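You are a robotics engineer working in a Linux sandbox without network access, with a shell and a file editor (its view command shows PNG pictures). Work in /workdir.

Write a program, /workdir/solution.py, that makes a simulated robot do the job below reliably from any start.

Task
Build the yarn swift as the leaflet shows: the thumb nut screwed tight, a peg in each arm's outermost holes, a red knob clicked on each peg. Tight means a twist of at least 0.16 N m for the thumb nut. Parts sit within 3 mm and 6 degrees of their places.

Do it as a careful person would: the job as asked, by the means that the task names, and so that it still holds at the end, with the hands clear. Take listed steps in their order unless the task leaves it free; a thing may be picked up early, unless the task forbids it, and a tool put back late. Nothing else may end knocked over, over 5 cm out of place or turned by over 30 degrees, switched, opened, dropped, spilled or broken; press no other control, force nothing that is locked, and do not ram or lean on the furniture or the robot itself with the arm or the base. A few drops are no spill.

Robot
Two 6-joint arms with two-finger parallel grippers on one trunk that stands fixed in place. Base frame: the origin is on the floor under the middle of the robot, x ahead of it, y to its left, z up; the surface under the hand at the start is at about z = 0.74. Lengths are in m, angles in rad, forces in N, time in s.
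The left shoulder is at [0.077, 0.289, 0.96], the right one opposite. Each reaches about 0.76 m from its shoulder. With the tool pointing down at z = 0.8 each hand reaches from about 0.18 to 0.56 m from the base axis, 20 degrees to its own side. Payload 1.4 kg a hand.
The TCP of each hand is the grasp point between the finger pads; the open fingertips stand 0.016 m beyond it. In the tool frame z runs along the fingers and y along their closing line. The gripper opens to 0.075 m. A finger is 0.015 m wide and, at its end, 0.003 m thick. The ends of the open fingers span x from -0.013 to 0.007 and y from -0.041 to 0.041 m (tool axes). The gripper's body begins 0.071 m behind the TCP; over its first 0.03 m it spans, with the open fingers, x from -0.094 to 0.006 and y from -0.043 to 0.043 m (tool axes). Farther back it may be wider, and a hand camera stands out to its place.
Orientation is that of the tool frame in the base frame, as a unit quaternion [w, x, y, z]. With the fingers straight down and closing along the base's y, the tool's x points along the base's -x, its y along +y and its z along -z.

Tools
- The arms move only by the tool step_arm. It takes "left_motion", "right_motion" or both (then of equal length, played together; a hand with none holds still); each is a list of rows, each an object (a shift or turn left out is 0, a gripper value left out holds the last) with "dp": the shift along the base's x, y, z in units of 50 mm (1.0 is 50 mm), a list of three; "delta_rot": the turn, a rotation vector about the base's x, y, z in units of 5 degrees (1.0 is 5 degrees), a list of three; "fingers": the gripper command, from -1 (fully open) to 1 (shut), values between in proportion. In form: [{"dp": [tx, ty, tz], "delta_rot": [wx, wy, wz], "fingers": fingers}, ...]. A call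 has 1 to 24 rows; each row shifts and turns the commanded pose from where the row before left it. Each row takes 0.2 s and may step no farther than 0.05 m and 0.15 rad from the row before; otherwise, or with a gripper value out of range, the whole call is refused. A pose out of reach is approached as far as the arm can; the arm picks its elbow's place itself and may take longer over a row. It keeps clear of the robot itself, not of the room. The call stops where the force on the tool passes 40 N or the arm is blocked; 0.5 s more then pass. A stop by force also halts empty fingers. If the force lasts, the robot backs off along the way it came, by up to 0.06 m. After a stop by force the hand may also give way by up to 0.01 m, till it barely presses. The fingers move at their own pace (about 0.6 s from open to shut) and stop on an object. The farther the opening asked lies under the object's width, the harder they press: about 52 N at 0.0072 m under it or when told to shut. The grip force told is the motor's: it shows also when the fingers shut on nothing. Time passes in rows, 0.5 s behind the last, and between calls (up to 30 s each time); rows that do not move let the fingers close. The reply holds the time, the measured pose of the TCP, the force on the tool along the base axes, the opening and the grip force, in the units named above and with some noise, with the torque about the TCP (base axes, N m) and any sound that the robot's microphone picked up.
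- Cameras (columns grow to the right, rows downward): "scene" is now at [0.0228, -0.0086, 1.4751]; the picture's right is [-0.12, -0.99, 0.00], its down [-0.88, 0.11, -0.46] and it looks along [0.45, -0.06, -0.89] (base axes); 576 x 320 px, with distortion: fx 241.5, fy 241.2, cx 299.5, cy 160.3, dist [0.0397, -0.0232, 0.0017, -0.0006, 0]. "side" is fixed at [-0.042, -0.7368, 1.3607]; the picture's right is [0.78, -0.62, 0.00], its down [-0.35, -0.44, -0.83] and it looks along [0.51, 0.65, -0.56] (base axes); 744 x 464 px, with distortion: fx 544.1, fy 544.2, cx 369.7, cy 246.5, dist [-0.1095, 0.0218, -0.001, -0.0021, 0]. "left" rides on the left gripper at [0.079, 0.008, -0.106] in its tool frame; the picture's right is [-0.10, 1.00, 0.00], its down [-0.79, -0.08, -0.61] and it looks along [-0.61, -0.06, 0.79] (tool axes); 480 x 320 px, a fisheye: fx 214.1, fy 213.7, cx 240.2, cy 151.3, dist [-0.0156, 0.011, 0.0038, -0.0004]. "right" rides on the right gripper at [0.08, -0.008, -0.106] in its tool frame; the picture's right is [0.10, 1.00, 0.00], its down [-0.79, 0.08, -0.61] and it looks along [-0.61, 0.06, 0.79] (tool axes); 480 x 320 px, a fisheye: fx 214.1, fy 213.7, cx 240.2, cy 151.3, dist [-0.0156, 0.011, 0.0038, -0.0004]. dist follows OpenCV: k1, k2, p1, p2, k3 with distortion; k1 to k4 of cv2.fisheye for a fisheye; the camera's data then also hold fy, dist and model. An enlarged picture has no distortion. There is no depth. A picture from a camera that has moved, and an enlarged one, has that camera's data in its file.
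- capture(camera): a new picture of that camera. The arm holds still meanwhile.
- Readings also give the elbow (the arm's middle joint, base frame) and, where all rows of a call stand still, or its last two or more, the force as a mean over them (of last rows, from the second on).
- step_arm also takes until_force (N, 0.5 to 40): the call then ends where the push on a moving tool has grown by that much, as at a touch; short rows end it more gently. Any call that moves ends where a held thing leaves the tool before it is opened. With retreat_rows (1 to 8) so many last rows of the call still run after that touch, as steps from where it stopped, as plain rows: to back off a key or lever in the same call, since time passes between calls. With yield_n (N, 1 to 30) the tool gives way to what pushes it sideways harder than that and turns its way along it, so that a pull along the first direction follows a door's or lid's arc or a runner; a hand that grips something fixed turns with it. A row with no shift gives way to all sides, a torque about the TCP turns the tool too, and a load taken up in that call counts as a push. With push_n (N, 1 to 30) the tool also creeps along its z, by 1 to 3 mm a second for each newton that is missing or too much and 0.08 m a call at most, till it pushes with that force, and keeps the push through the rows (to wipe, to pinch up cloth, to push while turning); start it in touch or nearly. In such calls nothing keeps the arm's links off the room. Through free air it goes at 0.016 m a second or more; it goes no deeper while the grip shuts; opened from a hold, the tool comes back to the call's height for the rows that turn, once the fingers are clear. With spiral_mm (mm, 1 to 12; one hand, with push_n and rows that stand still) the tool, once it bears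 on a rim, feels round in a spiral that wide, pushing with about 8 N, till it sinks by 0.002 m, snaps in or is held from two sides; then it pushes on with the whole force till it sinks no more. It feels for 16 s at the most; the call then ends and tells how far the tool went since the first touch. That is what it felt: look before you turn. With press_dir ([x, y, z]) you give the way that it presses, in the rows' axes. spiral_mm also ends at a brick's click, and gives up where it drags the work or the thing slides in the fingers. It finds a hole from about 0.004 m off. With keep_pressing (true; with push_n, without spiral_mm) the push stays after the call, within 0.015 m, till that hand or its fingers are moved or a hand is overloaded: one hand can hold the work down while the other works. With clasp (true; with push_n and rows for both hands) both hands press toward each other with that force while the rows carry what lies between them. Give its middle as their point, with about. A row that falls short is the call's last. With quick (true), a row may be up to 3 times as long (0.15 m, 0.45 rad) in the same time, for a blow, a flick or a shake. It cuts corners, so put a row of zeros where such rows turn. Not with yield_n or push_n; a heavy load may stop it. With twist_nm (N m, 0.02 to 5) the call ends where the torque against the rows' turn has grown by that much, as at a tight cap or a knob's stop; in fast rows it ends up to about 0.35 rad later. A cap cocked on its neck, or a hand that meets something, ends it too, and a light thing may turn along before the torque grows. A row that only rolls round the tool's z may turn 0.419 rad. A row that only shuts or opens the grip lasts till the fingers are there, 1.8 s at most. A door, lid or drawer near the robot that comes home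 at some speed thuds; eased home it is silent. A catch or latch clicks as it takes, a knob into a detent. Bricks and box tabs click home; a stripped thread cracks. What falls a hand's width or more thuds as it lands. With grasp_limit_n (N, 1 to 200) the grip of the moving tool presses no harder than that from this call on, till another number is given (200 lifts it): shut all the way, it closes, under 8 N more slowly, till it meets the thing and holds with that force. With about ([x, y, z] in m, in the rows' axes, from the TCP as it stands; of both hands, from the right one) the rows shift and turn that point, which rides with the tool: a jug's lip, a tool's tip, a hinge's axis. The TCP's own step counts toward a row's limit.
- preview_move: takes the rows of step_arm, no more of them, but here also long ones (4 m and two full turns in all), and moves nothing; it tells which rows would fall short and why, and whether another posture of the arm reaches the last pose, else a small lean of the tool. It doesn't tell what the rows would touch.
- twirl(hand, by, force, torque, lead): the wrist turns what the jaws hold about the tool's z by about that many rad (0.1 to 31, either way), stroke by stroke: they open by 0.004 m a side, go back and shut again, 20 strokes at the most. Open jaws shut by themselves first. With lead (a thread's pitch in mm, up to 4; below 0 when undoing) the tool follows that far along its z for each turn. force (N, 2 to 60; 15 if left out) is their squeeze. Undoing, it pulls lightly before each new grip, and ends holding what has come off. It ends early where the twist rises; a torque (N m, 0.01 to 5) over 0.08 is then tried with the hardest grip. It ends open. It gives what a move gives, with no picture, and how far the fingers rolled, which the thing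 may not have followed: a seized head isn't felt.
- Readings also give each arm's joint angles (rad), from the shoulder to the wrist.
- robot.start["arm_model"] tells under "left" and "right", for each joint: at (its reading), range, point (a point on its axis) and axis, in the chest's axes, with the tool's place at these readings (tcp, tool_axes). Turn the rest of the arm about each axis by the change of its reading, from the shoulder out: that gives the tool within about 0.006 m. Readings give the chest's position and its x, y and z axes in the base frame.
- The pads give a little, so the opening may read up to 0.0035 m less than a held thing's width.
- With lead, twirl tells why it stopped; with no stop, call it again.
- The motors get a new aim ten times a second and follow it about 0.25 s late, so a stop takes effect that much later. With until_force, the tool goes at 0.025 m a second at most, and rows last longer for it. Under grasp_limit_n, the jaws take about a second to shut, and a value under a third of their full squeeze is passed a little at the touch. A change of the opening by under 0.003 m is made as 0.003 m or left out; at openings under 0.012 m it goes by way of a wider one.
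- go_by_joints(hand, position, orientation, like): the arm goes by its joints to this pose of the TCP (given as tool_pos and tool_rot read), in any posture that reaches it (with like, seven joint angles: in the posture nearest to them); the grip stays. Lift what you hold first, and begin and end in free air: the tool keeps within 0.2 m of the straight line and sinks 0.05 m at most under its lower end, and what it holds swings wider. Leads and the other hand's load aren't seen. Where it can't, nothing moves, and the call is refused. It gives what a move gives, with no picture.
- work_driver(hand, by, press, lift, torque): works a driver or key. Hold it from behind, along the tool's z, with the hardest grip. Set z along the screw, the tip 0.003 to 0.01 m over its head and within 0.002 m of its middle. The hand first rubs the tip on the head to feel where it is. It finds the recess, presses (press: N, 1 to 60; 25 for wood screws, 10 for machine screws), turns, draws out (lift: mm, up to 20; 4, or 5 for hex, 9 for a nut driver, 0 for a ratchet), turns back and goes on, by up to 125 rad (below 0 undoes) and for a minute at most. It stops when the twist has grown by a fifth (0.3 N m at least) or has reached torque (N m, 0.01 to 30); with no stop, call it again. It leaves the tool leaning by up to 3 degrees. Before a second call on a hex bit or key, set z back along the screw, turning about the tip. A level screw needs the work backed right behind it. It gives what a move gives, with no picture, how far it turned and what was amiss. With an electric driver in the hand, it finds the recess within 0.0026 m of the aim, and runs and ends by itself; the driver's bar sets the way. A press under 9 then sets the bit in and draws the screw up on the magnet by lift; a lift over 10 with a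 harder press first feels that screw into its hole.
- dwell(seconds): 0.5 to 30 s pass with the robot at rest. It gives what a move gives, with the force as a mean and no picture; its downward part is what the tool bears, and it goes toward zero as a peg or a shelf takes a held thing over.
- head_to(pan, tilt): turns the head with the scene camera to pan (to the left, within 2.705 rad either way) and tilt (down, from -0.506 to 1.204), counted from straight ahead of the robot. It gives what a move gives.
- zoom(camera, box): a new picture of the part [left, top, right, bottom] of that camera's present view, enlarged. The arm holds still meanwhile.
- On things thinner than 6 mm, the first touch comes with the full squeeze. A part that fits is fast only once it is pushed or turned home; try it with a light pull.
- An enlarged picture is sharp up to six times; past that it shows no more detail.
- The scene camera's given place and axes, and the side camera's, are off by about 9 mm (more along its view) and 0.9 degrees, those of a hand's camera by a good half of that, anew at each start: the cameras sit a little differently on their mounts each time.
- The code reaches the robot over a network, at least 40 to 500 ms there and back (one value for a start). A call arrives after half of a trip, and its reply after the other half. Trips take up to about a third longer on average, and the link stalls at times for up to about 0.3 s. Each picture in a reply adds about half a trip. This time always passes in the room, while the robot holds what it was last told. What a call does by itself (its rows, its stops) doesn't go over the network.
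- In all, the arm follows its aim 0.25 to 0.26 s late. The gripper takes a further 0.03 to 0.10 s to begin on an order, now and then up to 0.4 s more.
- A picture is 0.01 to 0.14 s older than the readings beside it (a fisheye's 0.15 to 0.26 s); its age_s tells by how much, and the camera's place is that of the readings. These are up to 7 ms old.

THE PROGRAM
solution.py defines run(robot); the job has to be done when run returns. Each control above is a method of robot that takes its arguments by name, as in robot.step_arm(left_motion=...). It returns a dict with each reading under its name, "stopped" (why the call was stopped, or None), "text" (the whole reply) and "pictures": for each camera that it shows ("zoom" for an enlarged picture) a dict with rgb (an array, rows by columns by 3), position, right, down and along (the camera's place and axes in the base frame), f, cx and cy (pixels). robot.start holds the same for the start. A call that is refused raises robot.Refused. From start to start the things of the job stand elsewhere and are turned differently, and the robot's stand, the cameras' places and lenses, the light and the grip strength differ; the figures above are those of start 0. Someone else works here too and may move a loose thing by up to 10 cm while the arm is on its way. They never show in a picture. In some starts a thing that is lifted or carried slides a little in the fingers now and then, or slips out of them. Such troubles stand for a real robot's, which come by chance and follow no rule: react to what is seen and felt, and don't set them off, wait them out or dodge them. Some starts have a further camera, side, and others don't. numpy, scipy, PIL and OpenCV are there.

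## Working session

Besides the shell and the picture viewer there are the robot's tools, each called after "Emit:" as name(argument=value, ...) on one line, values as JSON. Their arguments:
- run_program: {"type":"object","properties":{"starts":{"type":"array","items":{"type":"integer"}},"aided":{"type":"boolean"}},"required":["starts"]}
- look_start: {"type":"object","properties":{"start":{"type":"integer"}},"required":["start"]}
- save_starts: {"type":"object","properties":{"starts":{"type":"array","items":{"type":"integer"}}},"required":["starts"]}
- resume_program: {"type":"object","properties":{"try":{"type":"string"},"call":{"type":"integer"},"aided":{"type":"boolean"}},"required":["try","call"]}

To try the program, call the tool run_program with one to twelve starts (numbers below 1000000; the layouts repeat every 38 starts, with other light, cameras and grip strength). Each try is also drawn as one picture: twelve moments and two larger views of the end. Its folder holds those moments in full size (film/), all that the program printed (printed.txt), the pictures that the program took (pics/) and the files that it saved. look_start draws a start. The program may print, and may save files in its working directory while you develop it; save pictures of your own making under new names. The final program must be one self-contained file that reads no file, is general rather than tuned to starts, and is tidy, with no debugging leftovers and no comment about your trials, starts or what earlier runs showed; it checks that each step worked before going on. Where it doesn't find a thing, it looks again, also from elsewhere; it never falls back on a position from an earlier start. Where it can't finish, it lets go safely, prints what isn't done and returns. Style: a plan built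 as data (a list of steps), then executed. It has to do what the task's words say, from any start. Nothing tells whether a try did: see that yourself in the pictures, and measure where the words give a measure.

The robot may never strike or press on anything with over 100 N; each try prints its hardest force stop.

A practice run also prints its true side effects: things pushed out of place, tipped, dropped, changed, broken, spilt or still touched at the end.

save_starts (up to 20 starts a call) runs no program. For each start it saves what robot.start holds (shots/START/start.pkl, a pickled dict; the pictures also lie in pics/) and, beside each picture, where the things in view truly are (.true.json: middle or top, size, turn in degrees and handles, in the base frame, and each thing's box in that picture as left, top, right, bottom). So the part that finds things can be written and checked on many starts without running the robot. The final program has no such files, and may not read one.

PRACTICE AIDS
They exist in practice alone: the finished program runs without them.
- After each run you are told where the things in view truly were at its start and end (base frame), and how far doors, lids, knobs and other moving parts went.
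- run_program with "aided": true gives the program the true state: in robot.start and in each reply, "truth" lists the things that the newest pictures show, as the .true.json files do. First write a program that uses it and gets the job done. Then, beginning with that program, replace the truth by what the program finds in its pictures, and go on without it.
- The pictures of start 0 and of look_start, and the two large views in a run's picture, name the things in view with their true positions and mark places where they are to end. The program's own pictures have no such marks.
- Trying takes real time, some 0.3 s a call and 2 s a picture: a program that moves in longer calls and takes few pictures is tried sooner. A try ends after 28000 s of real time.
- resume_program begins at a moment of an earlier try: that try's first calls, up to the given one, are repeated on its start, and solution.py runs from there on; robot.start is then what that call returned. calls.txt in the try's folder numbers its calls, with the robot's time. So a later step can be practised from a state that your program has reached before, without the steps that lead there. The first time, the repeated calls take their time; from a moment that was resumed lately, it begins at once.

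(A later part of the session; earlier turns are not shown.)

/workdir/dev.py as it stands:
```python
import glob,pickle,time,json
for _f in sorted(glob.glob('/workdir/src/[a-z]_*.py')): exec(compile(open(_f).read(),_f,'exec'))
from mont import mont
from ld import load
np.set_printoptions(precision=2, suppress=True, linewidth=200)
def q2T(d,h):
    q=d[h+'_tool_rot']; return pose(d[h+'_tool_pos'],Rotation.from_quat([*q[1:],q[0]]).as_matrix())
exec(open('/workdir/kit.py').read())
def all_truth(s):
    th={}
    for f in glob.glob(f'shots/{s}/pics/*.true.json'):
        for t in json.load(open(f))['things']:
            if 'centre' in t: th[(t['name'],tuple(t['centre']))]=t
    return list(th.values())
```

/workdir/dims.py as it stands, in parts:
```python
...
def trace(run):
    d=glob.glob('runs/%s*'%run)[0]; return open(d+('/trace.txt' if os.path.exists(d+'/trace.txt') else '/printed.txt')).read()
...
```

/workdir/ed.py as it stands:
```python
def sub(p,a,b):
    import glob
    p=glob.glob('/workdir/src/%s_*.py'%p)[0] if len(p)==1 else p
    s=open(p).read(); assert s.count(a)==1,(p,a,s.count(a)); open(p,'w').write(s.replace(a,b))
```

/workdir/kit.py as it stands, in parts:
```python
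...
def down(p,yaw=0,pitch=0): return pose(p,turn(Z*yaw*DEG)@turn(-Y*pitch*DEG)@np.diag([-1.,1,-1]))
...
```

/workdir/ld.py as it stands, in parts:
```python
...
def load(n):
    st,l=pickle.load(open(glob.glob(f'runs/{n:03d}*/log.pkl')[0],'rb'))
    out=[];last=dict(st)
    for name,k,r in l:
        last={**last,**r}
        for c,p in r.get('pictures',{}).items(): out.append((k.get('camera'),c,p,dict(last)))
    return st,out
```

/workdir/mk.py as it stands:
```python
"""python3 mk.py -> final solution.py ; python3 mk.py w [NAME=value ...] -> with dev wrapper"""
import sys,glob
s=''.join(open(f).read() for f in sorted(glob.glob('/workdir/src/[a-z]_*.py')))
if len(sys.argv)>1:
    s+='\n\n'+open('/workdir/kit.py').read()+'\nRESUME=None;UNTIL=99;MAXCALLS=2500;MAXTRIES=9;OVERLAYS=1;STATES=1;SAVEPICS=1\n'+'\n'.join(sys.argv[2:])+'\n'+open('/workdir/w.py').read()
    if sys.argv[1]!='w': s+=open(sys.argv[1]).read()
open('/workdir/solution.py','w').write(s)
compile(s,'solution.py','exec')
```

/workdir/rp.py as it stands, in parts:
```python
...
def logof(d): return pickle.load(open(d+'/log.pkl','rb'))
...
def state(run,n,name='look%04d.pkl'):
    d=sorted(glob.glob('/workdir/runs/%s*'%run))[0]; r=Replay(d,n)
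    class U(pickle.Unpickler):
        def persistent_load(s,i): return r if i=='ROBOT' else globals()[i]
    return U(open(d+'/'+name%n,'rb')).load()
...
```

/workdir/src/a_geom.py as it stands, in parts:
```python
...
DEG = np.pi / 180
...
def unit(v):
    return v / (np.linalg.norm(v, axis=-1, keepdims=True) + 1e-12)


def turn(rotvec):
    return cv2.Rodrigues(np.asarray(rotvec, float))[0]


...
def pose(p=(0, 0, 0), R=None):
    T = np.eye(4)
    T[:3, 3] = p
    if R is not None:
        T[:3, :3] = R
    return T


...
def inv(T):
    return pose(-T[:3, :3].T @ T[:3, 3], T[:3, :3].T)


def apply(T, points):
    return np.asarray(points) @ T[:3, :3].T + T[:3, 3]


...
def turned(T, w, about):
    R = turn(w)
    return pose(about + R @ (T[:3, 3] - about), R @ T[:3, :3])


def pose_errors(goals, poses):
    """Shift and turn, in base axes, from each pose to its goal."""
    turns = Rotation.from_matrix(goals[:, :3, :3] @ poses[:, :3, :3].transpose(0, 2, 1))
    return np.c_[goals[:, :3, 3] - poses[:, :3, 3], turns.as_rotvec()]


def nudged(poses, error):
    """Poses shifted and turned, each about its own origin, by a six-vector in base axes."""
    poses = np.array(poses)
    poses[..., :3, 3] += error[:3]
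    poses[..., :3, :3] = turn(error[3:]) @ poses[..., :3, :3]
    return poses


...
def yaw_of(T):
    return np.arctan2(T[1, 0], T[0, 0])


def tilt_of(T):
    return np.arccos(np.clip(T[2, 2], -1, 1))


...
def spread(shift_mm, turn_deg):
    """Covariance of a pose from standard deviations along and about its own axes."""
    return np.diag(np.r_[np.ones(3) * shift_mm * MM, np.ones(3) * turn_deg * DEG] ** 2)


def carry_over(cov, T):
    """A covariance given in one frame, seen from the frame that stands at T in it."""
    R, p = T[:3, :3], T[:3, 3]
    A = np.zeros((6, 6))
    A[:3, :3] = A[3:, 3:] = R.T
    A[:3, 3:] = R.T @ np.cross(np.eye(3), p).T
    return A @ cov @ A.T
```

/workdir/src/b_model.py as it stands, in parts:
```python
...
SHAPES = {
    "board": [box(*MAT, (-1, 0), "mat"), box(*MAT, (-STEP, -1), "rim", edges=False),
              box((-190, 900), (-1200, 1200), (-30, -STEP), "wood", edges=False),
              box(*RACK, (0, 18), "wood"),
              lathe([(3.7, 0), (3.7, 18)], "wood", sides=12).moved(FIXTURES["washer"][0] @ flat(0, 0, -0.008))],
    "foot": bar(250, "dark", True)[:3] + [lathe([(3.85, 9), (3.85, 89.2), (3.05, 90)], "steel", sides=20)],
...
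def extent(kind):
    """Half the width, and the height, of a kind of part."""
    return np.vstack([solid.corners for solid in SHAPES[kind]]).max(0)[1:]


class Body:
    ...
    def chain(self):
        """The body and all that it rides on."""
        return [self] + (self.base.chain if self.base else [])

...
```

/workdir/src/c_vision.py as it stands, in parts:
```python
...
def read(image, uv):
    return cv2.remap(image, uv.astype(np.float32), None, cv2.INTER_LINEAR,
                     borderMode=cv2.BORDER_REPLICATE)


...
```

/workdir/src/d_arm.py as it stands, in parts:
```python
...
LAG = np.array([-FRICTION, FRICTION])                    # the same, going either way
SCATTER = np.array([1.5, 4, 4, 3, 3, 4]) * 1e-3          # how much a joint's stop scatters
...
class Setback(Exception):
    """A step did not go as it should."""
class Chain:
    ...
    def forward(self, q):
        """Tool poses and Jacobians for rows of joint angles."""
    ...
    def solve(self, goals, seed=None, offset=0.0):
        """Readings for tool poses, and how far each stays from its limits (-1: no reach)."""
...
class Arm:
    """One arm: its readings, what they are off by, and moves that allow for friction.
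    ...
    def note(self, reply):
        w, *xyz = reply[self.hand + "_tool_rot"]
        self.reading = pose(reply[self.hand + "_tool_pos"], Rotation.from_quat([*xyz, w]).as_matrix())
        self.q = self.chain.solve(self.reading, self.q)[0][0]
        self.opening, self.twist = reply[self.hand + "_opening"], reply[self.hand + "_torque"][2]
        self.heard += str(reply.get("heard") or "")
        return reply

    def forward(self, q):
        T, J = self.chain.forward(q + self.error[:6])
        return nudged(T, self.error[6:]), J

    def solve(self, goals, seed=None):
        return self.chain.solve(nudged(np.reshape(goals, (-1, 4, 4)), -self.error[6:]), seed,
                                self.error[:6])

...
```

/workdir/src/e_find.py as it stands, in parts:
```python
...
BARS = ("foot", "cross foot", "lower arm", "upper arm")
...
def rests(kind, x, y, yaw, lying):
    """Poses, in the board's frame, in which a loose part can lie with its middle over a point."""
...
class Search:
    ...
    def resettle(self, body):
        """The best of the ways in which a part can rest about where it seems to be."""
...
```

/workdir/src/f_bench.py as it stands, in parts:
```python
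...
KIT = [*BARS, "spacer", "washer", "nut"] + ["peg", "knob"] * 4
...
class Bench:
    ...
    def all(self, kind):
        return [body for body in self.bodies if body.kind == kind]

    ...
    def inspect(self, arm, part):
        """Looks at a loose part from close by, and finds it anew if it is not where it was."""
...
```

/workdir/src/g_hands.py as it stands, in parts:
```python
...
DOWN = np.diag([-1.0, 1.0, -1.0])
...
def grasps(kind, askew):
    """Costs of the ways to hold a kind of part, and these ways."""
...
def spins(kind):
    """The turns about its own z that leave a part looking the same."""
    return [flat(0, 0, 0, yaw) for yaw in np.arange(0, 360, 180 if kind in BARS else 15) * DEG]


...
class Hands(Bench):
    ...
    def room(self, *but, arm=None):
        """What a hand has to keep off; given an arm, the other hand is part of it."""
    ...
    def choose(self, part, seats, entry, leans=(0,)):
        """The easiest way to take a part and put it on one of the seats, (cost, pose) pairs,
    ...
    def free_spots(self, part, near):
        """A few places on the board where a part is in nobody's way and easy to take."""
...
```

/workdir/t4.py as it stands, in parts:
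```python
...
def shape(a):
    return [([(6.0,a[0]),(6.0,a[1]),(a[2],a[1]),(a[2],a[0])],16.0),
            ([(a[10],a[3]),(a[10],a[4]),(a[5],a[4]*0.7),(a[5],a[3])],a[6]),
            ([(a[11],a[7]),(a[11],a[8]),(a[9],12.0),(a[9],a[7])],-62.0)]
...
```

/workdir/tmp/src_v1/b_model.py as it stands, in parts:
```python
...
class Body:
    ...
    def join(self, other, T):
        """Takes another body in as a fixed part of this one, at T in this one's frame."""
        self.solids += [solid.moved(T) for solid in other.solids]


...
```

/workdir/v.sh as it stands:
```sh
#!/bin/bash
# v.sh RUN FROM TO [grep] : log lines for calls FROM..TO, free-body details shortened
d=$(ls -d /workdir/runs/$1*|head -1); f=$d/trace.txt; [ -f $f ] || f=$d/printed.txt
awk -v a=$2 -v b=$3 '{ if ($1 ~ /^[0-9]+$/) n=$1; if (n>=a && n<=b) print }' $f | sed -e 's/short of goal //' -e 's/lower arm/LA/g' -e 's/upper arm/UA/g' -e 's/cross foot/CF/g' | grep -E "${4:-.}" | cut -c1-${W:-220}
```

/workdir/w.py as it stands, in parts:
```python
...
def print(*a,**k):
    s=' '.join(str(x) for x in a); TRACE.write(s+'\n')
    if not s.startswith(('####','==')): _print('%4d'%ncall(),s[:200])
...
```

```bash
cd /workdir && cat > cmdq.py <<'E'
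from rp import *
np.set_printoptions(precision=3,suppress=True,linewidth=170)
run,hand,a,bb=sys.argv[1],sys.argv[2],int(sys.argv[3]),int(sys.argv[4])
st,log=logof(sorted(glob.glob('/workdir/runs/%s*'%run))[0])
class R: start=st
for p in st['pictures'].values():
    if p['rgb'].ndim<3: p['rgb']=cv2.imdecode(p['rgb'],1)
arm=Arm(R,hand); T=arm.chain.forward(arm.q)[0][0]; qc=arm.q.copy()
for n,(name,k,r) in enumerate(log,1):
    if name!='step_arm' or hand+'_motion' not in k: continue
    for row in k[hand+'_motion']:
        T=nudged(T,np.r_[np.array(row['dp'])*.05,np.array(row['delta_rot'])*5*DEG])
        qc=arm.chain.solve(T,qc)[0][0]
    q0=arm.q; arm.note(r)
    odd=[x for x in r if 'hand ' in x or (x=='stopped' and r[x])]
    if a<=n<=bb or odd: print(n,len(k[hand+'_motion']),'q',arm.q,'dq',np.round((arm.q-q0)*1000).astype(int),'aim-q',np.round((qc-arm.q)*1000).astype(int),odd or '')
E
python3 cmdq.py 036_start56 right 675 735
```

```text
682 11 q [0.101 0.241 2.245 0.464 1.565 0.132] dq [ 426  291  488 -986    8   84] aim-q [-20  10   3 -13  11 -13] 
685 6 q [0.085 0.409 2.251 0.278 1.572 0.11 ] dq [ -16  169    6 -186    8  -22] aim-q [-27  13  11 -14  14 -33] 
686 3 q [0.091 0.419 2.25  0.28  1.57  0.109] dq [ 6  9 -1  1 -2  0] aim-q [-17  13  -1  -3   4 -21] 
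687 1 q [0.091 0.419 2.25  0.28  1.57  0.11 ] dq [0 0 0 0 0 0] aim-q [-17  13  -1  -4   4 -21] 
689 5 q [0.09  0.312 2.239 0.407 1.569 0.109] dq [  -1 -107  -10  127   -1    0] aim-q [-14 -31 -10  11   3  -7] 
690 17 q [1.052 0.788 0.869 1.28  1.555 0.117] dq [  961   476 -1371   873   -14     8] aim-q [-11 -12  41 -14   2   8] 
696 3 q [1.047 0.79  0.864 1.282 1.562 0.117] dq [-4  3 -4  2  7 -1] aim-q [-15 -21  81 -44  18 -12] 
697 3 q [1.044 0.789 0.904 1.256 1.561 0.149] dq [ -3  -2  40 -26   0  32] aim-q [-16 -16  58 -30   9  10] 
698 3 q [1.045 0.789 0.915 1.259 1.561 0.149] dq [ 1  0 11  3  0  0] aim-q [ -9 -35  61 -22   8  -9] 
699 3 q [1.042 0.791 0.914 1.26  1.562 0.177] dq [-3  2 -1  1  1 27] aim-q [-15 -21  59 -20   7   8] 
700 3 q [1.04  0.791 0.898 1.282 1.563 0.208] dq [ -2   0 -16  22   1  31] aim-q [-16 -20  46 -19   8  13] 
701 3 q [1.034 0.815 0.88  1.283 1.562 0.234] dq [ -6  24 -18   1  -1  26] aim-q [-13 -16  48 -23  10  13] 
704 4 q [1.038 0.82  0.836 1.308 1.561 0.103] dq [   4    5  -44   25   -1 -131] aim-q [  0 -23  59 -23   8 -15] 
705 3 q [1.047 0.848 0.813 1.32  1.562 0.101] dq [  9  28 -23  12   1  -2] aim-q [  1 -27  68 -30   6  -4] 
706 3 q [1.041 0.847 0.812 1.327 1.562 0.146] dq [-6 -1 -1  7  0 46] aim-q [ -5 -52  74 -24   8  12] 
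707 3 q [1.04  0.846 0.813 1.328 1.562 0.213] dq [-1  0  1  1  0 67] aim-q [-11 -57  73 -18   8  10] 
708 3 q [1.04  0.846 0.813 1.328 1.562 0.219] dq [0 0 0 0 0 6] aim-q [-11 -62  73 -17   7  13] 
709 3 q [1.04  0.845 0.815 1.327 1.563 0.228] dq [ 0 -1  1  0  1  9] aim-q [-12 -63  72 -17   7  12] 
712 3 q [1.033 0.847 0.813 1.329 1.562 0.207] dq [ -6   2  -2   1  -1 -22] aim-q [-13 -46  49 -16   8 -18] 
713 3 q [1.034 0.846 0.823 1.33  1.562 0.208] dq [ 1  0 11  1 -1  1] aim-q [ -6 -54  56 -16   8  -8] 
714 3 q [1.036 0.846 0.822 1.331 1.562 0.208] dq [ 2  0 -1  1  0  0] aim-q [ -4 -62  63 -16   8  -7] 
715 3 q [1.034 0.848 0.822 1.342 1.562 0.236] dq [-3  1  0 11  1 28] aim-q [-12 -31  30  -6   7  15] 
716 3 q [1.033 0.845 0.825 1.339 1.559 0.236] dq [-1 -2  3 -3 -3  0] aim-q [-14 -28  27 -11  -7  -3] 
717 3 q [1.039 0.844 0.826 1.337 1.56  0.184] dq [  5  -1   1  -2   1 -51] aim-q [ -3 -29  29 -12   4 -15] 
720 3 q [1.039 0.846 0.791 1.339 1.562 0.181] dq [  0   2 -34   2   2  -3] aim-q [ -2 -20  50 -17   6  -9] 
721 3 q [1.04  0.846 0.791 1.34  1.562 0.181] dq [1 0 0 0 0 0] aim-q [  4 -19  53 -15   8 -12] 
722 3 q [1.051 0.847 0.797 1.341 1.561 0.18 ] dq [10  1  6  2 -1  0] aim-q [  0 -19  67 -16   8 -12] 
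723 3 q [1.047 0.849 0.799 1.345 1.562 0.157] dq [ -3   2   2   3   1 -23] aim-q [ -8 -20  69 -17   7 -17] 
724 3 q [1.046 0.851 0.794 1.347 1.562 0.199] dq [-2  2 -5  2  0 42] aim-q [ -9 -21  70 -17   7   9] 
725 3 q [1.045 0.853 0.792 1.349 1.562 0.217] dq [ 0  1 -2  2  0 17] aim-q [-10 -19  70 -17   8  12] 
728 3 q [1.036 0.858 0.771 1.357 1.563 0.156] dq [ -9   6 -21   8   0 -60] aim-q [-10 -24  59 -22   7 -17] 
729 3 q [1.04  0.854 0.789 1.353 1.563 0.154] dq [ 4 -4 18 -4  1 -3] aim-q [ -5 -14  52 -10   7  -4] 
730 3 q [1.041 0.858 0.783 1.361 1.562 0.154] dq [ 2  4 -7  9 -2  0] aim-q [ -1 -22  71 -23   9  -7] 
731 3 q [1.037 0.857 0.785 1.361 1.564 0.204] dq [-4 -1  3  0  2 50] aim-q [ -9 -17  58 -14   6   9] 
732 3 q [1.035 0.858 0.784 1.363 1.563 0.25 ] dq [-2  1 -1  2 -1 46] aim-q [-11 -19  62 -16   9  17] 
733 4 q [1.053 0.883 0.76  1.369 1.563 0.071] dq [  18   24  -24    6    0 -179] aim-q [ -1 -20  54 -20   7 -22] 
734 5 q [1.048 0.926 0.71  1.383 1.563 0.067] dq [ -6  43 -50  14   0  -4] aim-q [-14 -21  66 -29   8  -8] 
735 3 q [1.051 0.928 0.706 1.384 1.563 0.067] dq [ 4  2 -3  1  0 -1] aim-q [-10 -30  86 -46   8   8] 
```

```bash
cd /workdir && cat > lagfit.py <<'E'
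from rp import *
np.set_printoptions(precision=3,suppress=True,linewidth=170)
for run in sys.argv[1:]:
  st,log=logof(sorted(glob.glob('/workdir/runs/%s*'%run))[0])
  class R: start=st
  for p in st['pictures'].values():
    if p['rgb'].ndim<3: p['rgb']=cv2.imdecode(p['rgb'],1)
  for hand in('left','right'):
    arm=Arm(R,hand); T=arm.chain.forward(arm.q)[0][0]; qc=arm.q.copy(); D=[]; T0=T.copy()
    for n,(name,k,r) in enumerate(log,1):
        if name!='step_arm' or hand+'_motion' not in k: continue
        qs=[qc]
        for row in k[hand+'_motion']:
            T=nudged(T,np.r_[np.array(row['dp'])*.05,np.array(row['delta_rot'])*5*DEG]); qc=arm.chain.solve(T,qc)[0][0]; qs.append(qc)
        arm.note(r); qs=np.array(qs)
        if [x for x in r if 'hand ' in x or (x=='stopped' and r[x])]: break
        if len(qs)>8 and arm.reading[2,3]>.79:
            way=np.zeros(6)
            for j in range(6):
                for q in qs[::-1]:
                    if abs(q[j]-qc[j])>0.08: way[j]=np.sign(qc[j]-q[j]); break
                if way[j]*(qc[j]-(qs[:,j].max() if way[j]>0 else qs[:,j].min()))<-0.003 and abs(qs[-6:,j]-qc[j]).min()<1: way[j]=way[j] if (way[j]*(qc[j]-qs[-6:,j])>-0.003).all() else 0
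            D.append((qc-arm.q,way,np.linalg.inv(arm.chain.forward(arm.q)[1][0])))
    y=np.concatenate([d[0] for d in D]); ok=np.concatenate([d[1]!=0 for d in D]); jn=np.tile(np.arange(6),len(D))
    F=np.vstack([np.diag(d[1]) for d in D]); C=np.vstack([np.eye(6) for d in D]); H=np.vstack([d[2] for d in D])
    for nm,A in(('joint',np.c_[F,C]),('cart',np.c_[F,H]),('both',np.c_[F,H,C])):
        x=np.linalg.lstsq(np.vstack([A[ok],.3*np.eye(A.shape[1])]),np.r_[y[ok],np.zeros(A.shape[1])],rcond=None)[0]; e=(y-A@x)*1000
        print(run,hand,len(D),nm,'rms',np.array([np.sqrt((e[ok&(jn==j)]**2).mean()) for j in range(6)]).round(1),'x',np.round(x*1000).astype(int))
    print('   start off DOWN',np.round(pose_errors(pose(T0[:3,3],DOWN)[None],T0[None])[0,3:]*1000),T0[:3,3])
E
python3 lagfit.py 036_start56 036_start39 036_start51 2>&1 | cut -c1-175
```

```text
036_start56 left 51 joint rms [ 4.4 10.   8.5  6.7  2.1  6.4] x [ 4 17 17 15 13 13 -4  1 -7  1 -2 -2]
036_start56 left 51 cart rms [4.4 8.9 8.1 6.8 3.4 6.4] x [ 5 19 18 15 13 13  2  1  2 -1 -5  2]
036_start56 left 51 both rms [4.5 8.8 7.5 6.6 2.3 6.5] x [  4  19  18  15  14  13   0   1   3   2   0  10  -2   3   2 -10  -4  -9]
   start off DOWN [16. -0. 12.] [0.307 0.128 0.991]
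036_start56 right 82 joint rms [ 8.7 22.4 17.7 15.3  5.8 10.9] x [  7  21   5   3  16  18 -10  -2  18 -12  -1  -8]
036_start56 right 82 cart rms [ 8.2 21.8 11.2 13.1  7.4 11. ] x [ 6 21 10  3 16 18  1 -3 -1  6  0 -1]
036_start56 right 82 both rms [ 8.2 21.5 11.5 12.9  5.5 11. ] x [ 6 21  9  2 14 18  1 -1 -1 13 -2  4 -2  4  1  2 10  3]
   start off DOWN [  2. -10.  12.] [ 0.275 -0.45   0.965]
036_start39 left 33 joint rms [6.  8.9 9.9 6.7 2.1 7.8] x [ 2 21 16 15 12 15  2 -1 -6  0  1  6]
036_start39 left 33 cart rms [5.7 9.1 9.8 6.7 2.3 7.7] x [ 2 21 16 14 14 15  1 -1  2  0 -6  5]
036_start39 left 33 both rms [5.7 8.  9.6 6.7 1.9 8. ] x [ 4 22 15 14 13 14  2 -1  3 -4 -4 -1  1 -3 11 -9  6  5]
   start off DOWN [ 6.  6. 14.] [0.264 0.065 0.969]
036_start39 right 86 joint rms [ 5.9 18.  13.5 12.   3.2 10.5] x [  4  24  13   5  14  18  -6   4   3  -2   3 -10]
036_start39 right 86 cart rms [ 5.8 17.6 11.8 11.5  6.9 10.6] x [ 4 23 14  5 15 18  1 -2 -1  0  4  5]
036_start39 right 86 both rms [ 6.  16.9 12.1 11.4  5.1 10.8] x [ 4 22 13  5 12 18  1 -1 -1  4  3 19 -2  2  1  0 10 13]
   start off DOWN [ 2. -4. 10.] [ 0.245 -0.483  0.992]
036_start51 left 86 joint rms [ 3.5 18.9 14.  13.5  2.4  9.3] x [  4  25  13   5  12  18   0   4  11 -12  -1   0]
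036_start51 left 86 cart rms [ 4.5 19.9 12.6 12.6  2.5  9.2] x [ 4 24 14  6 12 18  0  1 -3 -2  1  3]
036_start51 left 86 both rms [ 4.8 18.9 12.5 11.2  2.3  9.2] x [  2  26  15   5  13  18  -3   2  -1   4   1  11   2  14 -12  -2  -6  -9]
   start off DOWN [-4.  2. 10.] [0.346 0.191 0.968]
036_start51 right 44 joint rms [3.6 7.  6.4 5.4 5.  3.3] x [ 2 19 17 15 16 12 -3  2 -3 -2  0 -4]
036_start51 right 44 cart rms [3.8 6.6 6.  5.5 4.9 3.7] x [ 2 20 17 15 16 11  2 -1  0  0 -4  1]
036_start51 right 44 both rms [3.8 6.5 5.8 5.3 5.  3.3] x [ 1 20 18 15 16 12  1 -1  0 -1 -2 -3  0  3 -4 -1 -2 -5]
   start off DOWN [  2. -22.  12.] [ 0.283 -0.427  0.964]
```

```bash
cd /workdir && cat > trims.py <<'E'
from rp import *
import re
np.set_printoptions(precision=2,suppress=True,linewidth=170)
rows=[]
for run in sys.argv[1:]:
  for d in sorted(glob.glob('/workdir/runs/%s*'%run)):
    st,log=logof(d); cur=None
    for l in open(d+'/trace.txt'):
        w=l.split()
        if len(w)<3: continue
        if w[1]=='line_up': cur=[w[2],w[3].split('@')[0],0,0,0]
        elif w[1]=='trim' and cur: cur[2]+=1; cur[3]+=int(w[2]); cur[4]=float(w[-1]); n=int(w[0])
        elif cur and w[1] in('soft','push'):
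            q=[r[cur[0]+'_joint angles'] for _,_,r in log[n-4:n+1] if cur[0]+'_joint angles' in r][-1]
            rows.append((q[3],q[0],q[1],q[4],q[5],*cur,d[-10:],n)); cur=None
for r in sorted(rows):
    if r[0]<1.15 or r[8]>10 or r[9]>1.6: print(*r)
print(len(rows),np.mean([r[8] for r in rows if r[0]>1.15]))
E
python3 trims.py 036 034
```

```text
0.705 1.047 0.93 1.386 1.564 right peg 0 0 0 36_start56 733
0.705 1.047 0.93 1.386 1.564 right peg 5 30 5.0 36_start56 733
0.787 0.483 0.974 0.881 1.515 right lower 3 13 0.6 34_start51 454
0.805 0.681 0.976 0.782 1.562 right upper 5 30 1.9 36_start56 480
0.836 0.693 0.915 0.791 1.522 right peg 3 5 0.7 34_start18 534
0.892 0.677 0.922 0.824 1.567 right upper 3 6 0.7 36_start39 474
0.897 1.175 0.831 1.047 1.534 right peg 3 7 0.8 34_start46 548
0.897 1.176 0.897 0.981 1.571 right lower 2 6 0.6 34_start46 415
0.911 0.841 0.967 1.005 1.709 right lower 2 2 0.9 34_start46 171
0.913 1.068 0.899 0.843 1.583 right upper 4 13 0.8 34_start51 505
0.929 0.841 0.932 1.03 1.517 left foot 5 25 0.7 36_start39 125
0.986 1.047 0.785 1.204 1.55 right peg 3 8 0.9 36_start56 622
0.988 1.171 0.852 0.948 1.539 right upper 2 7 1.1 34_start46 451
0.997 0.531 0.894 1.141 1.494 left foot 4 10 0.6 34_start51 165
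1.004 1.08 0.855 0.785 1.552 right lower 2 11 0.9 34_start51 414
1.005 1.059 0.789 0.853 1.501 right peg 3 10 0.9 36_start51 551
1.025 0.689 0.873 0.618 1.536 right upper 4 5 0.3 34_start18 410
1.025 0.843 0.909 0.96 1.517 left foot 3 9 1.0 36_start39 163
1.028 0.709 0.908 1.15 1.497 left foot 2 7 0.9 34_start39 50
1.038 0.707 0.93 1.157 1.494 left foot 2 6 0.8 36_start39 48
1.042 0.84 0.871 0.874 1.517 left foot 2 3 0.6 36_start39 190
1.042 1.044 0.747 1.18 1.552 right peg 2 4 1.0 34_start18 461
1.049 0.536 0.824 0.908 1.541 right lower 3 9 0.7 34_start46 388
1.066 1.065 0.834 0.742 1.534 right upper 2 7 1.0 36_start51 480
1.073 0.34 0.74 1.147 1.552 right peg 4 10 0.7 34_start18 500
1.079 0.649 0.88 1.196 1.59 left foot 2 7 0.8 36_start56 37
1.091 1.056 0.813 0.74 1.487 right lower 3 4 0.6 36_start51 397
1.093 0.497 0.848 0.559 1.623 right lower 2 7 0.6 36_start51 431
1.108 0.654 0.873 1.168 1.585 left foot 2 9 0.9 34_start18 35
1.11 0.344 0.789 1.079 1.532 right lower 2 4 0.6 34_start18 347
1.114 0.777 0.874 0.796 1.557 right lower 2 3 1.0 36_start44 188
1.127 1.04 0.766 1.054 1.504 right lower 2 7 0.7 36_start56 384
1.133 1.044 0.696 1.082 1.491 right peg 5 30 1.4 36_start56 575
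1.136 1.08 0.707 0.799 1.597 right peg 2 1 1.0 36_start51 674
1.147 0.799 0.815 0.983 1.583 left foot 3 5 0.6 34_start18 64
1.152 0.778 0.819 0.902 1.555 right lower 3 13 1.1 34_start51 201
1.175 0.806 0.801 0.977 1.595 left foot 3 11 1.0 34_start18 174
1.182 0.206 0.696 0.815 1.51 left peg 3 13 1.5 34_start51 569
1.187 0.805 0.794 0.974 1.593 left foot 3 11 0.9 36_start56 201
1.211 1.087 0.663 0.764 1.59 right peg 4 16 1.5 36_start51 638
1.25 0.688 0.756 1.058 1.532 left foot 4 13 1.0 36_start44 358
2.278 0.459 -0.106 0.794 1.724 right upper 5 12 0.9 34_start39 508
119 5.690476190476191
```

```bash
cd /workdir && W=130 ./v.sh 036_start56 531 578 'trim|travel'; python3 cmdq.py 036_start56 right 531 578
```

```text
 531  travel right [286, 103, 939] off [-1.8 -4.3 -3.4 -0.2 -0.1 -0.2]
 532   travel left [360, 370, 1010] off [0.6 -0.9 -1.8 -0.1 0.5 0]
 542   trim 6 x [-2 -5 -14 1 -0 0] -> [-1.5 -0.6 -1.1 2.4 -1.9 3.0] left 2.4
 550   trim 6 x [0.1 -0.7 -0.8 3.2 -2.4 2.7] -> [-0.1 0.9 -1.3 3.4 -3.4 4.2] left 1.7
 558   trim 6 x [-0.3 0.7 -1.5 4.1 -3.7 4.2] -> [-1.9 -1.8 -3.8 3.5 -3.7 2.6] left 2.9
 566   trim 6 x [-2.1 -1.8 -3.9 3.3 -3.5 2.6] -> [-0.5 -0.9 -1.7 -2.0 -0.9 2.9] left 1.3
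 575   trim 6 x [-5.2 -3.2 -1.7 -1.9 -1.1 5.1] -> [-0.3 1.0 1.6 -0.1 -1.0 0.8] left 1.4
531 18 q [ 1.051  0.802  0.846  1.285  1.52  -0.079] dq [ 1031   567 -1469   907   -45  -133] aim-q [-11 -15  52 -22 -12 -20] 
537 3 q [ 1.046  0.803  0.847  1.274  1.521 -0.087] dq [ -5   2   0 -11   2  -8] aim-q [-12 -21  71 -42  -2 -17] 
538 3 q [ 1.046  0.81   0.854  1.269  1.512 -0.088] dq [ 0  7  7 -5 -9 -1] aim-q [-17   0  63 -17 -18  -8] 
539 3 q [ 1.045  0.809  0.869  1.269  1.512 -0.074] dq [-1 -1 15  0  0 14] aim-q [-17 -17  65 -23  -4   9] 
540 3 q [ 1.045  0.809  0.883  1.269  1.513 -0.058] dq [ 0  0 14 -1  1 15] aim-q [-17 -17  51 -22  -5   7] 
541 3 q [ 1.044  0.812  0.885  1.268  1.514 -0.051] dq [-1  4  1  0  0  7] aim-q [-16  -1  29 -22  -4   9] 
542 3 q [ 1.042  0.814  0.876  1.271  1.514 -0.037] dq [-2  2 -8  3  0 14] aim-q [-16 -19  38 -26  -4   9] 
545 3 q [ 1.039  0.816  0.847  1.275  1.512 -0.053] dq [ -3   2 -30   4  -2 -16] aim-q [-14 -21  47 -20   1 -14] 
546 3 q [ 1.039  0.813  0.853  1.272  1.511 -0.053] dq [ 1 -2  7 -2 -1  1] aim-q [-18 -17  58 -14 -19  -8] 
547 3 q [ 1.038  0.816  0.855  1.278  1.502 -0.052] dq [-1  2  2  5 -9  1] aim-q [-16 -22  72 -22 -14  -8] 
548 3 q [ 1.038  0.814  0.859  1.277  1.505 -0.051] dq [ 0 -2  4 -1  4  1] aim-q [-17 -18  61 -15  -6  -8] 
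549 3 q [ 1.035  0.826  0.855  1.293  1.504 -0.048] dq [-3 12 -4 16 -1  3] aim-q [-15  -4  34 -14  -1  12] 
550 3 q [ 1.034  0.824  0.858  1.29   1.505 -0.017] dq [-1 -2  2 -2  1 32] aim-q [-17 -17  28 -28  -3   9] 
553 3 q [ 1.04   0.826  0.854  1.292  1.505 -0.113] dq [  6   2  -4   2   0 -96] aim-q [ -4  -3  34 -32  -3 -21] 
554 3 q [ 1.035  0.833  0.843  1.295  1.492 -0.117] dq [ -5   7 -11   3 -13  -4] aim-q [ -9  -7  41 -22 -15  -2] 
555 3 q [ 1.039  0.831  0.845  1.294  1.495 -0.115] dq [ 5 -1  2 -1  3  2] aim-q [ -5 -19  53 -18  -6  -8] 
556 3 q [ 1.035  0.83   0.848  1.295  1.494 -0.1  ] dq [-5 -1  3  2 -1 15] aim-q [ -9 -19  52 -21  -2  11] 
557 3 q [ 1.034  0.83   0.836  1.297  1.496 -0.051] dq [ -1   1 -12   1   2  49] aim-q [-13 -21  42 -21  -4   9] 
558 3 q [ 1.032  0.83   0.837  1.297  1.493 -0.046] dq [-2  0  1  0 -3  5] aim-q [-12 -20  59 -19   0  16] 
561 4 q [ 1.038  0.829  0.839  1.3    1.496 -0.147] dq [   5   -1    3    3    2 -102] aim-q [ -4 -19  58 -21  -5 -17] 
562 3 q [ 1.039  0.844  0.835  1.304  1.495 -0.146] dq [ 2 15 -5  5  0  1] aim-q [  0 -15  59 -23  -2  -5] 
563 4 q [ 1.034  0.68   1.137  1.078  1.491 -0.095] dq [  -5 -165  302 -226   -4   52] aim-q [ -6 -56  64 -38   2  13] 
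564 3 q [ 1.031  0.68   1.136  1.058  1.489 -0.058] dq [ -3   0  -1 -20  -2  37] aim-q [ -8 -63  31 -31  -1  11] 
565 3 q [ 1.032  0.661  1.137  1.057  1.49  -0.035] dq [  0 -19   1  -1   1  23] aim-q [-11 -49  29  -2  -3  11] 
566 3 q [ 1.032  0.666  1.134  1.061  1.49  -0.036] dq [ 0  5 -4  3  0 -1] aim-q [-11   0  34  -4  -2   0] 
570 3 q [ 1.041  0.665  1.138  1.083  1.49  -0.132] dq [  9  -1   4  22   0 -96] aim-q [  5   3  26  -5  -2 -16] 
571 3 q [ 1.047  0.666  1.134  1.071  1.489 -0.131] dq [  6   1  -3 -12  -1   1] aim-q [  4 -25  33 -23  -1  -3] 
572 3 q [ 1.046  0.674  1.138  1.085  1.49  -0.132] dq [-2  9  3 14  1  0] aim-q [-6 -5 27 -5 -3 -2] 
573 3 q [ 1.045  0.671  1.138  1.083  1.49  -0.108] dq [ 0 -3  0 -2  0 23] aim-q [ -7 -56  30 -31  -3   8] 
574 3 q [ 1.044  0.672  1.135  1.082  1.489 -0.109] dq [-1  1 -3 -1 -1 -1] aim-q [ -6 -60  33 -33  -1  -3] 
575 3 q [ 1.043  0.671  1.135  1.083  1.489 -0.103] dq [-1  0 -1  1  1  6] aim-q [ -6 -60  31 -20  -3   9] 
576 5 q [ 1.043  0.697  1.133  1.082  1.489 -0.105] dq [ 0 25 -2 -1  0 -2] aim-q [ -7  -4  32 -19  -2  -2] 
577 8 q [ 1.108  0.739  1.106  1.071  1.607 -0.079] dq [ 66  42 -27 -11 118  26] aim-q [  3   6  22 -31  14   9] 
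578 4 q [ 1.102  0.745  1.116  1.073  1.614 -0.082] dq [-6  6 11  2  7 -3] aim-q [-21  34  65  16  18  -4] 
```

```bash
cd /workdir && python3 - <<'E'
from ed import sub
# friction learning
sub('d','''        last, way, aims = self.q.copy(), np.zeros(6, int), []
''','''        first, last, way, aims = self.q, self.q.copy(), np.zeros(6, int), []
''')
sub('d','''                share = np.array([(way < 0) * 0.7 + (way > 0) * 0.3, (way > 0) * 0.7 + (way < 0) * 0.3])
                self.lag = np.clip(self.lag + share * np.clip(last - self.q, -0.03, 0.03), LAG - 0.03, LAG + 0.03)
''','''                stuck = np.abs(self.q - first) < 0.3 * np.abs(last - first)
                left = np.clip(last - self.q, -0.03, 0.03) + stuck * way * SCATTER
                share = 0.5 * np.abs(way) + 0.2 * np.array([-way, way])
                self.lag = np.clip(self.lag + share * left, LAG - 0.06, LAG + 0.06)
''')
sub('g','''        cost = 0.1 * q[:, 5] ** 2 + (0.05 / room).sum(1) + 0.3 / room[:, 2]
''','''        cost = 0.1 * q[:, 5] ** 2 + (0.05 / room).sum(1) + 0.3 / room[:, 2] + 4 * np.maximum(0.72 - room[:, 2], 0)
''')
sub('h','''            if attempt and left < 1.6 and np.abs(arm.q - before).max() < 0.012:
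                break
        return rate
''','''            if attempt and left < 1.6 and np.abs(arm.q - before).max() < 0.012 or attempt > 1 and left > 3:
                break
        if left > 2:
            raise Setback(f"the {part.kind} cannot be lined up from here")
        return rate
''')
# toppled parts
sub('b','''    @property
    def lying(self):
        return bool(tilt_of(self.T) > 60 * DEG)
''','''    @property
    def toppled(self):
        """0 if it stands, 1 if it lies on its side, 2 if it is upside down."""
        return round(tilt_of(self.T) / (90 * DEG))
''')
sub('b','''class Body:''','''def upended(kind):
    return turned(pose(), X * np.pi, Z * extent(kind)[1] / 2)


class Body:''')
sub('e','''    return carry_over(spread([shift, shift, 0.02], [0.01, 0.01, yaw]), pose(R=T[:3, :3]))
''','''    yaw *= 4 if abs(T[2, 2]) < 0.5 else 1
    return carry_over(spread([shift, shift, 0.02], [0.01, 0.01, yaw]), pose(R=T[:3, :3]))
''')
sub('e','''def rests(kind, x, y, yaw, lying):''','''def rests(kind, x, y, yaw, toppled):''')
sub('e','''    if held or kind == "peg" and not lying:
        return held
    if lying:
''','''    if held or kind == "peg" and toppled != 1:
        return held
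    if toppled == 1:
''')
sub('e','''turn(np.cross(Z, unit(out)) * leans[k])) @ centred)
    return poses
''','''turn(np.cross(Z, unit(out)) * leans[k])) @ centred)
    return [T @ upended(kind) for T in poses] if toppled else poses
''')
sub('e','''    def resettle(self, body):
        """The best of the ways in which a part can rest about where it seems to be."""
        for _ in range(2):
            T = inv(self.board.T) @ body.T
            x, y, _ = apply(inv(self.board.T), body.middle)
            yaw = np.arctan2(T[1, 2], T[0, 2])
            ways = [(yaw, False)] + [(yaw, True), (yaw + np.pi, True)] * body.lying
''','''    def resettle(self, body, thorough=False):
        """The best of the ways in which a part can rest about where it seems to be."""
        for thorough in (thorough, False):
            T = inv(self.board.T) @ body.T
            x, y, _ = apply(inv(self.board.T), body.middle)
            yaw = np.arctan2(T[1, 2], T[0, 2])
            yaws = range(0, 360, 30) if thorough else (0, 180) * (body.toppled == 1)
            ways = [(yaw, 0)] + [(yaw + more * DEG, 1) for more in yaws]
            ways += [(yaw, 2)] * (body.kind in ("nut", "knob") and (thorough or body.toppled == 2))
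''')
sub('f','''            best = search.resettle(best)
            if best.support < 0.4''','''            best = search.resettle(best)
            if best.support < 0.78 or best.toppled:
                best = max(best, search.resettle(best, part.kind != "washer"), key=lambda body: body.merit)
            if best.support < 0.4''')
sub('g','''(np.cos(pitch) + abs(np.sin(pitch)))''','''(abs(np.cos(pitch)) + abs(np.sin(pitch)))''')
sub('g','''def grasps(kind, askew):''','''def grasps(kind, toppled):''')
sub('g','''                 for pitch in range(52, 93, 5) for side in (1, -1) if askew
                 for back in ((4.5,) if kind == "peg" else (0, 3.5))]
''','''                 for pitch in (*range(52, 93, 5), 102, 112, 122) for side in (1, -1) if toppled == 1
                 for back in ((4.5,) if kind == "peg" else (0, 3.5))]
    if toppled == 2:
        ways = [(cost, upended(kind) @ T) for cost, T in ways]
''')
sub('g','''grasps(part.kind, part.askew)''','''grasps(part.kind, part.toppled)''')
sub('g','''        (radius, height), found = extent(kind), []
        for (k, (cost, T)), spin, lean in itertools.product(enumerate(seats), spins(kind), leans):
            sine = np.sin(lean * DEG)
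            put = T @ spin @ pose((-height / 2 * sine, 0, radius * abs(sine)), turn(Y * lean * DEG))
            found.append((cost + 0.003 * (abs(lean) - leans[0]) ** 2 + leans[0] / 30 * (1 + put[0, 2]), k, put))
''','''        corners, found = np.vstack([solid.corners for solid in SHAPES[kind]]), []
        for lean in leans:
            R, laid = turn(Y * lean * DEG), max(abs(lean), leans[0]) > 45
            leaning = pose((-R[0, 2] * extent(kind)[1] / 2, 0, -(corners @ R[2]).min()), R)
            for (k, (cost, T)), spin in itertools.product(enumerate(seats), spins(kind)):
                put = T @ spin @ leaning
                found.append((cost + 0.003 * (abs(lean) - leans[0]) ** 2 + 3 * laid * (1 + put[0, 2]), k, put))
''')
sub('g','''        if part.kind == "spacer" and part.lying:
            ends.append(part.T @ turned(pose(), X * np.pi, middle))
''','''        if part.kind == "spacer" and part.toppled:
            ends.append(part.T @ upended(part.kind))
''')
sub('g','''        if part.askew and not part.lying:                 #''','''        if part.askew and not part.toppled:               #''')
sub('h','''# degrees by which a part may lean when it is set down, the best first; a peg is laid down
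LEANS = {**dict.fromkeys(KIT, (0, 12, -12, 22, -22, 32, -32)), **dict.fromkeys(BARS, (0,)),''','''# degrees by which a part may lean when it is set down, the best first; at 90 it is laid down
LEANS = {**dict.fromkeys(KIT, (0, 12, -12, 22, -22, 32, -32, 90, -90)), **dict.fromkeys(BARS, (0,)),''')
sub('h','''        yaw = np.arctan2(*part.T[1::-1, 2 * (part.kind == "peg")]) - yaw_of(self.bodies[0].T)
        part.T = self.bodies[0].T @ rests(part.kind, x, y, yaw, part.kind == "peg")[0]
''','''        toppled = 1 if part.kind == "peg" else part.toppled
        yaw = np.arctan2(*part.T[1::-1, 2 * (toppled == 1)]) - yaw_of(self.bodies[0].T)
        part.T = self.bodies[0].T @ rests(part.kind, x, y, yaw, toppled)[0]
''')
E
grep -n "lying" src/*.py | cut -c1-170; python3 mk.py w MAXTRIES=3
python3 - <<'E'
from rp import *
import time
for n in (216,219):
    b,(arm,close,free,wide)=state('036_start44',n); t=time.process_time()
    part=free[0]; b.inspect(arm,part); print(n,np.round(part.middle*1000),np.round(part.T[:3,2],2),part.toppled,time.process_time()-t)
spots=b.free_spots(part,part.p)
for k in range(3):
    t=time.process_time(); plan=b.choose(part,spots,0.01,LEANS['nut']); G=inv(plan.stance)@plan.at
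    print(plan.cost,plan.arm.hand,np.round(plan.at[:3,2],2),'put',np.round(plan.put[:3,3],3),np.round(plan.put[:3,2],2),'tool',np.round((plan.put@G)[:3,2],2),time.process_time()-t)
    part.T=plan.put
    if not part.toppled: break
    spots=b.free_spots(part,part.p)
E
```

```text
src/e_find.py:71:    def spots(self, kind, lying, count):
src/e_find.py:74:        stance = pose(Z * radius) @ TOPPLED @ pose(-Z * height / 2) if lying else pose()
src/e_find.py:92:        yaws = (np.arange(0, 180, 3) if kind in BARS else np.arange(0, 360, 15) if lying else [0])
src/e_find.py:103:            found.append((*GRID[k][:2], yaw, lying))
src/e_find.py:164:            for lying in [False] * (kind != "peg") + [True] * (kind not in BARS + ("washer",)):
src/e_find.py:165:                found += [self.trial(kind, T) for spot in self.spots(kind, lying, len(wanted) + 2)
216 [270. 300. 754.] [-1. -0. -0.] 1 2.534648495
219 [270. 300. 754.] [-1. -0. -0.] 1 2.621488788
35.20608261369844 left [-0.21 -0.   -0.98] put [0.38 0.37 0.76] [-1.  0. -0.] tool [-0.21  0.   -0.98] 0.720255785
10.369173458860704 left [ 0.39 -0.24 -0.89] put [0.37 0.37 0.75] [-0.   -0.37  0.93] tool [-0.   -0.71 -0.71] 2.101432956
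```

```bash
cd /workdir && cat > reinsp.py <<'E'
from rp import *
import time
for run in sys.argv[1:]:
  for d in sorted(glob.glob('/workdir/runs/%s*'%run)):
    out=[]
    for l in open(d+'/trace.txt'):
        w=l.split()
        if len(w)>2 and w[1]=='inspect' and w[3].split('@')[0] in('nut','spacer','knob'):
            n=int(w[0])+2
            b,(arm,close,free,wide)=state(d.split('/')[-1],n); part=free[0]; T=part.T
            try: b.inspect(arm,part); out.append('%d %s %d>%d'%(n,part.kind,tilt_of(T)/DEG,tilt_of(part.T)/DEG))
            except Setback as e: out.append('%d %s gone'%(n,part.kind))
    print(d[-11:],'; '.join(out))
E
(python3 reinsp.py 036_start39 036_start51 034_start46 > tmp/a.txt 2>&1 & python3 reinsp.py 036_start56 036_start44 034_start39 > tmp/b.txt 2>&1; wait); cat tmp/a.txt tmp/b.txt; python3 mk.py w MAXTRIES=3 "RESUME=('036_start44',201)" UNTIL=10
```

```text
036_start39 63 spacer 14>14; 77 spacer 0>0; 81 spacer 0>0; 233 nut 0>0; 527 knob 0>0; 565 knob 0>0; 605 knob 0>0; 641 knob 29>27; 653 knob 0>0; 662 knob 0>0
036_start51 33 knob 25>26; 45 knob 0>0; 82 spacer 0>0; 196 nut 0>0; 493 knob 0>0; 526 knob 0>0; 573 knob 0>0; 587 knob 0>0; 604 knob 0>0; 660 knob 0>0
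034_start46 16 knob 0>0; 28 knob 0>0; 59 spacer 23>23; 71 spacer 0>0; 74 spacer 0>0; 185 nut 0>0; 463 knob 0>0; 493 knob 0>0; 532 knob 0>0; 562 knob 0>0
036_start56 53 spacer 0>0; 176 nut 0>0; 494 knob 0>0; 525 knob 0>0; 598 knob 0>0; 644 knob 0>0; 659 knob 0>0; 684 knob 0>0
036_start44 68 spacer 19>19; 81 spacer 0>0; 84 spacer 0>0; 216 nut 0>90; 219 nut 0>90; 371 nut 0>90
034_start39 69 spacer 14>14; 80 spacer 0>0; 84 spacer 0>0; 193 nut 0>0
```

Emit:
resume_program(try="036_start44", call=201, aided=true)

```text
start 44: the program crashed; ended at 333 s after 0 calls; force stops 0; side effects: none; picture: runs/037_start44/film.png
truly, at the start (base frame, m): cross foot middle [0.505, 0.295, 0.758], turned -88.0 degrees; swift spacer middle [0.273, 0.149, 0.763], turned -121.0 degrees; thrust washer middle [0.425, 0.21, 0.76], turned -90.0 degrees; swift arm middle [0.575, 0.235, 0.758], turned -90.0 degrees; swift arm middle [0.575, -0.195, 0.758], turned -90.0 degrees; swift peg middle [0.49, -0.213, 0.796], turned -90.0 degrees; swift peg middle [0.49, -0.258, 0.796], turned -90.0 degrees; swift peg middle [0.49, -0.303, 0.796], turned -90.0 degrees; swift peg middle [0.49, -0.348, 0.796], turned -90.0 degrees; thumb nut middle [0.263, 0.308, 0.754], turned 91.0 degrees; peg knob middle [0.288, -0.37, 0.759], turned 97.0 degrees; peg knob middle [0.428, -0.203, 0.759], turned -29.0 degrees; peg knob middle [0.358, -0.345, 0.759], turned 177.0 degrees; peg knob middle [0.296, -0.031, 0.759], turned -19.0 degrees; swift foot middle [0.435, 0.02, 0.794], turned -45.0 degrees; swift project board middle [0.445, 0.02, 0.753], turned -90.0 degrees
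truly, at the end (base frame, m): cross foot middle [0.404, 0.05, 0.758], turned 15.0 degrees; swift spacer middle [0.403, 0.05, 0.784], turned -92.0 degrees; thrust washer middle [0.403, 0.05, 0.804], turned -107.0 degrees; swift arm middle [0.403, 0.05, 0.816], turned -45.0 degrees; swift arm middle [0.403, 0.05, 0.816], turned -135.0 degrees; swift peg middle [0.49, -0.212, 0.796], turned -90.0 degrees; swift peg middle [0.49, -0.257, 0.796], turned -90.0 degrees; swift peg middle [0.49, -0.302, 0.796], turned -90.0 degrees; swift peg middle [0.49, -0.347, 0.796], turned -90.0 degrees; thumb nut middle [0.263, 0.308, 0.754], turned 91.0 degrees; peg knob middle [0.288, -0.37, 0.759], turned 97.0 degrees; peg knob middle [0.428, -0.203, 0.759], turned -29.0 degrees; peg knob middle [0.358, -0.345, 0.759], turned 177.0 degrees; peg knob middle [0.296, -0.031, 0.759], turned -19.0 degrees; swift foot middle [0.404, 0.05, 0.794], turned -75.0 degrees; swift project board middle [0.445, 0.02, 0.753], turned -90.0 degrees
Traceback (most recent call last):
  File "solution.py", line 2377, in run
    fresh=made(r)
  File "solution.py", line 1968, in __init__
    super().__init__(robot)
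    ~~~~~~~~~~~~~~~~^^^^^^^
  File "solution.py", line 1642, in __init__
    super().__init__(robot)
    ~~~~~~~~~~~~~~~~^^^^^^^
  File "solution.py", line 1121, in __init__
    self.arms = [Arm(robot, hand) for hand in ("left", "right")]
                 ~~~^^^^^^^^^^^^^
  File "solution.py", line 741, in __init__
    self.lens = View(start["pictures"][hand])
                     ~~~~~~~~~~~~~~~~~^^^^^^
KeyError: 'left'
```

```bash
cd /workdir && grep -n "def restore" -A14 kit.py; python3 - <<'E'
s=open('/workdir/w.py').read()
s=s.replace("        fresh=made(r)\n","        class Old: start=pickle.load(open('/workdir/shots/0/start.pkl','rb'))\n        fresh=made(Old)\n")
open('/workdir/w.py','w').write(s)
E
ls shots/0 | head; python3 mk.py w MAXTRIES=3 "RESUME=('036_start44',201)" UNTIL=10
```

```text
59:def restore(r,run,n):
60-    import glob
61-    class U(pickle.Unpickler):
62-        def persistent_load(s,i): return r if i=='ROBOT' else globals()[i]
63-    BASE[0]=n; return U(open(glob.glob('/workdir/runs/%s/state_%d.pkl'%(run,n))[0],'rb')).load()
pics
start.pkl
```

Emit:
resume_program(try="036_start44", call=201, aided=true)

```text
start 44: the program ran to its end; ended at 702 s after 178 calls; force stops 0; side effects: none; picture: runs/038_start44/film.png
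truly, at the start (base frame, m): cross foot middle [0.505, 0.295, 0.758], turned -88.0 degrees; swift spacer middle [0.273, 0.149, 0.763], turned -121.0 degrees; thrust washer middle [0.425, 0.21, 0.76], turned -90.0 degrees; swift arm middle [0.575, 0.235, 0.758], turned -90.0 degrees; swift arm middle [0.575, -0.195, 0.758], turned -90.0 degrees; swift peg middle [0.49, -0.213, 0.796], turned -90.0 degrees; swift peg middle [0.49, -0.258, 0.796], turned -90.0 degrees; swift peg middle [0.49, -0.303, 0.796], turned -90.0 degrees; swift peg middle [0.49, -0.348, 0.796], turned -90.0 degrees; thumb nut middle [0.263, 0.308, 0.754], turned 91.0 degrees; peg knob middle [0.288, -0.37, 0.759], turned 97.0 degrees; peg knob middle [0.428, -0.203, 0.759], turned -29.0 degrees; peg knob middle [0.358, -0.345, 0.759], turned 177.0 degrees; peg knob middle [0.296, -0.031, 0.759], turned -19.0 degrees; swift foot middle [0.435, 0.02, 0.794], turned -45.0 degrees; swift project board middle [0.445, 0.02, 0.753], turned -90.0 degrees
truly, at the end (base frame, m): cross foot middle [0.413, 0.05, 0.758], turned -12.0 degrees; swift spacer middle [0.413, 0.051, 0.784], turned -119.0 degrees; swift arm middle [0.413, 0.05, 0.816], turned -70.0 degrees; swift arm middle [0.413, 0.05, 0.816], turned -162.0 degrees; swift peg middle [0.49, -0.213, 0.796], turned -90.0 degrees; swift peg middle [0.49, -0.258, 0.796], turned -90.0 degrees; swift peg middle [0.49, -0.303, 0.796], turned -90.0 degrees; swift peg middle [0.49, -0.348, 0.796], turned -90.0 degrees; thumb nut middle [0.413, 0.05, 0.836], turned 69.0 degrees; peg knob middle [0.288, -0.37, 0.759], turned 97.0 degrees; peg knob middle [0.428, -0.203, 0.759], turned -29.0 degrees; peg knob middle [0.358, -0.345, 0.759], turned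 177.0 degrees; peg knob middle [0.296, -0.031, 0.759], turned -19.0 degrees; swift foot middle [0.413, 0.05, 0.794], turned -103.0 degrees; swift project board middle [0.445, 0.02, 0.753], turned -90.0 degrees; yarn swift leaflet middle [0.73, -0.039, 0.873], turned -91.0 degrees
 379 stopped
 379 total calls 379 real 666s cpu 25 {'step_arm': 601, 'capture': 18, 'zoom': 23}
```

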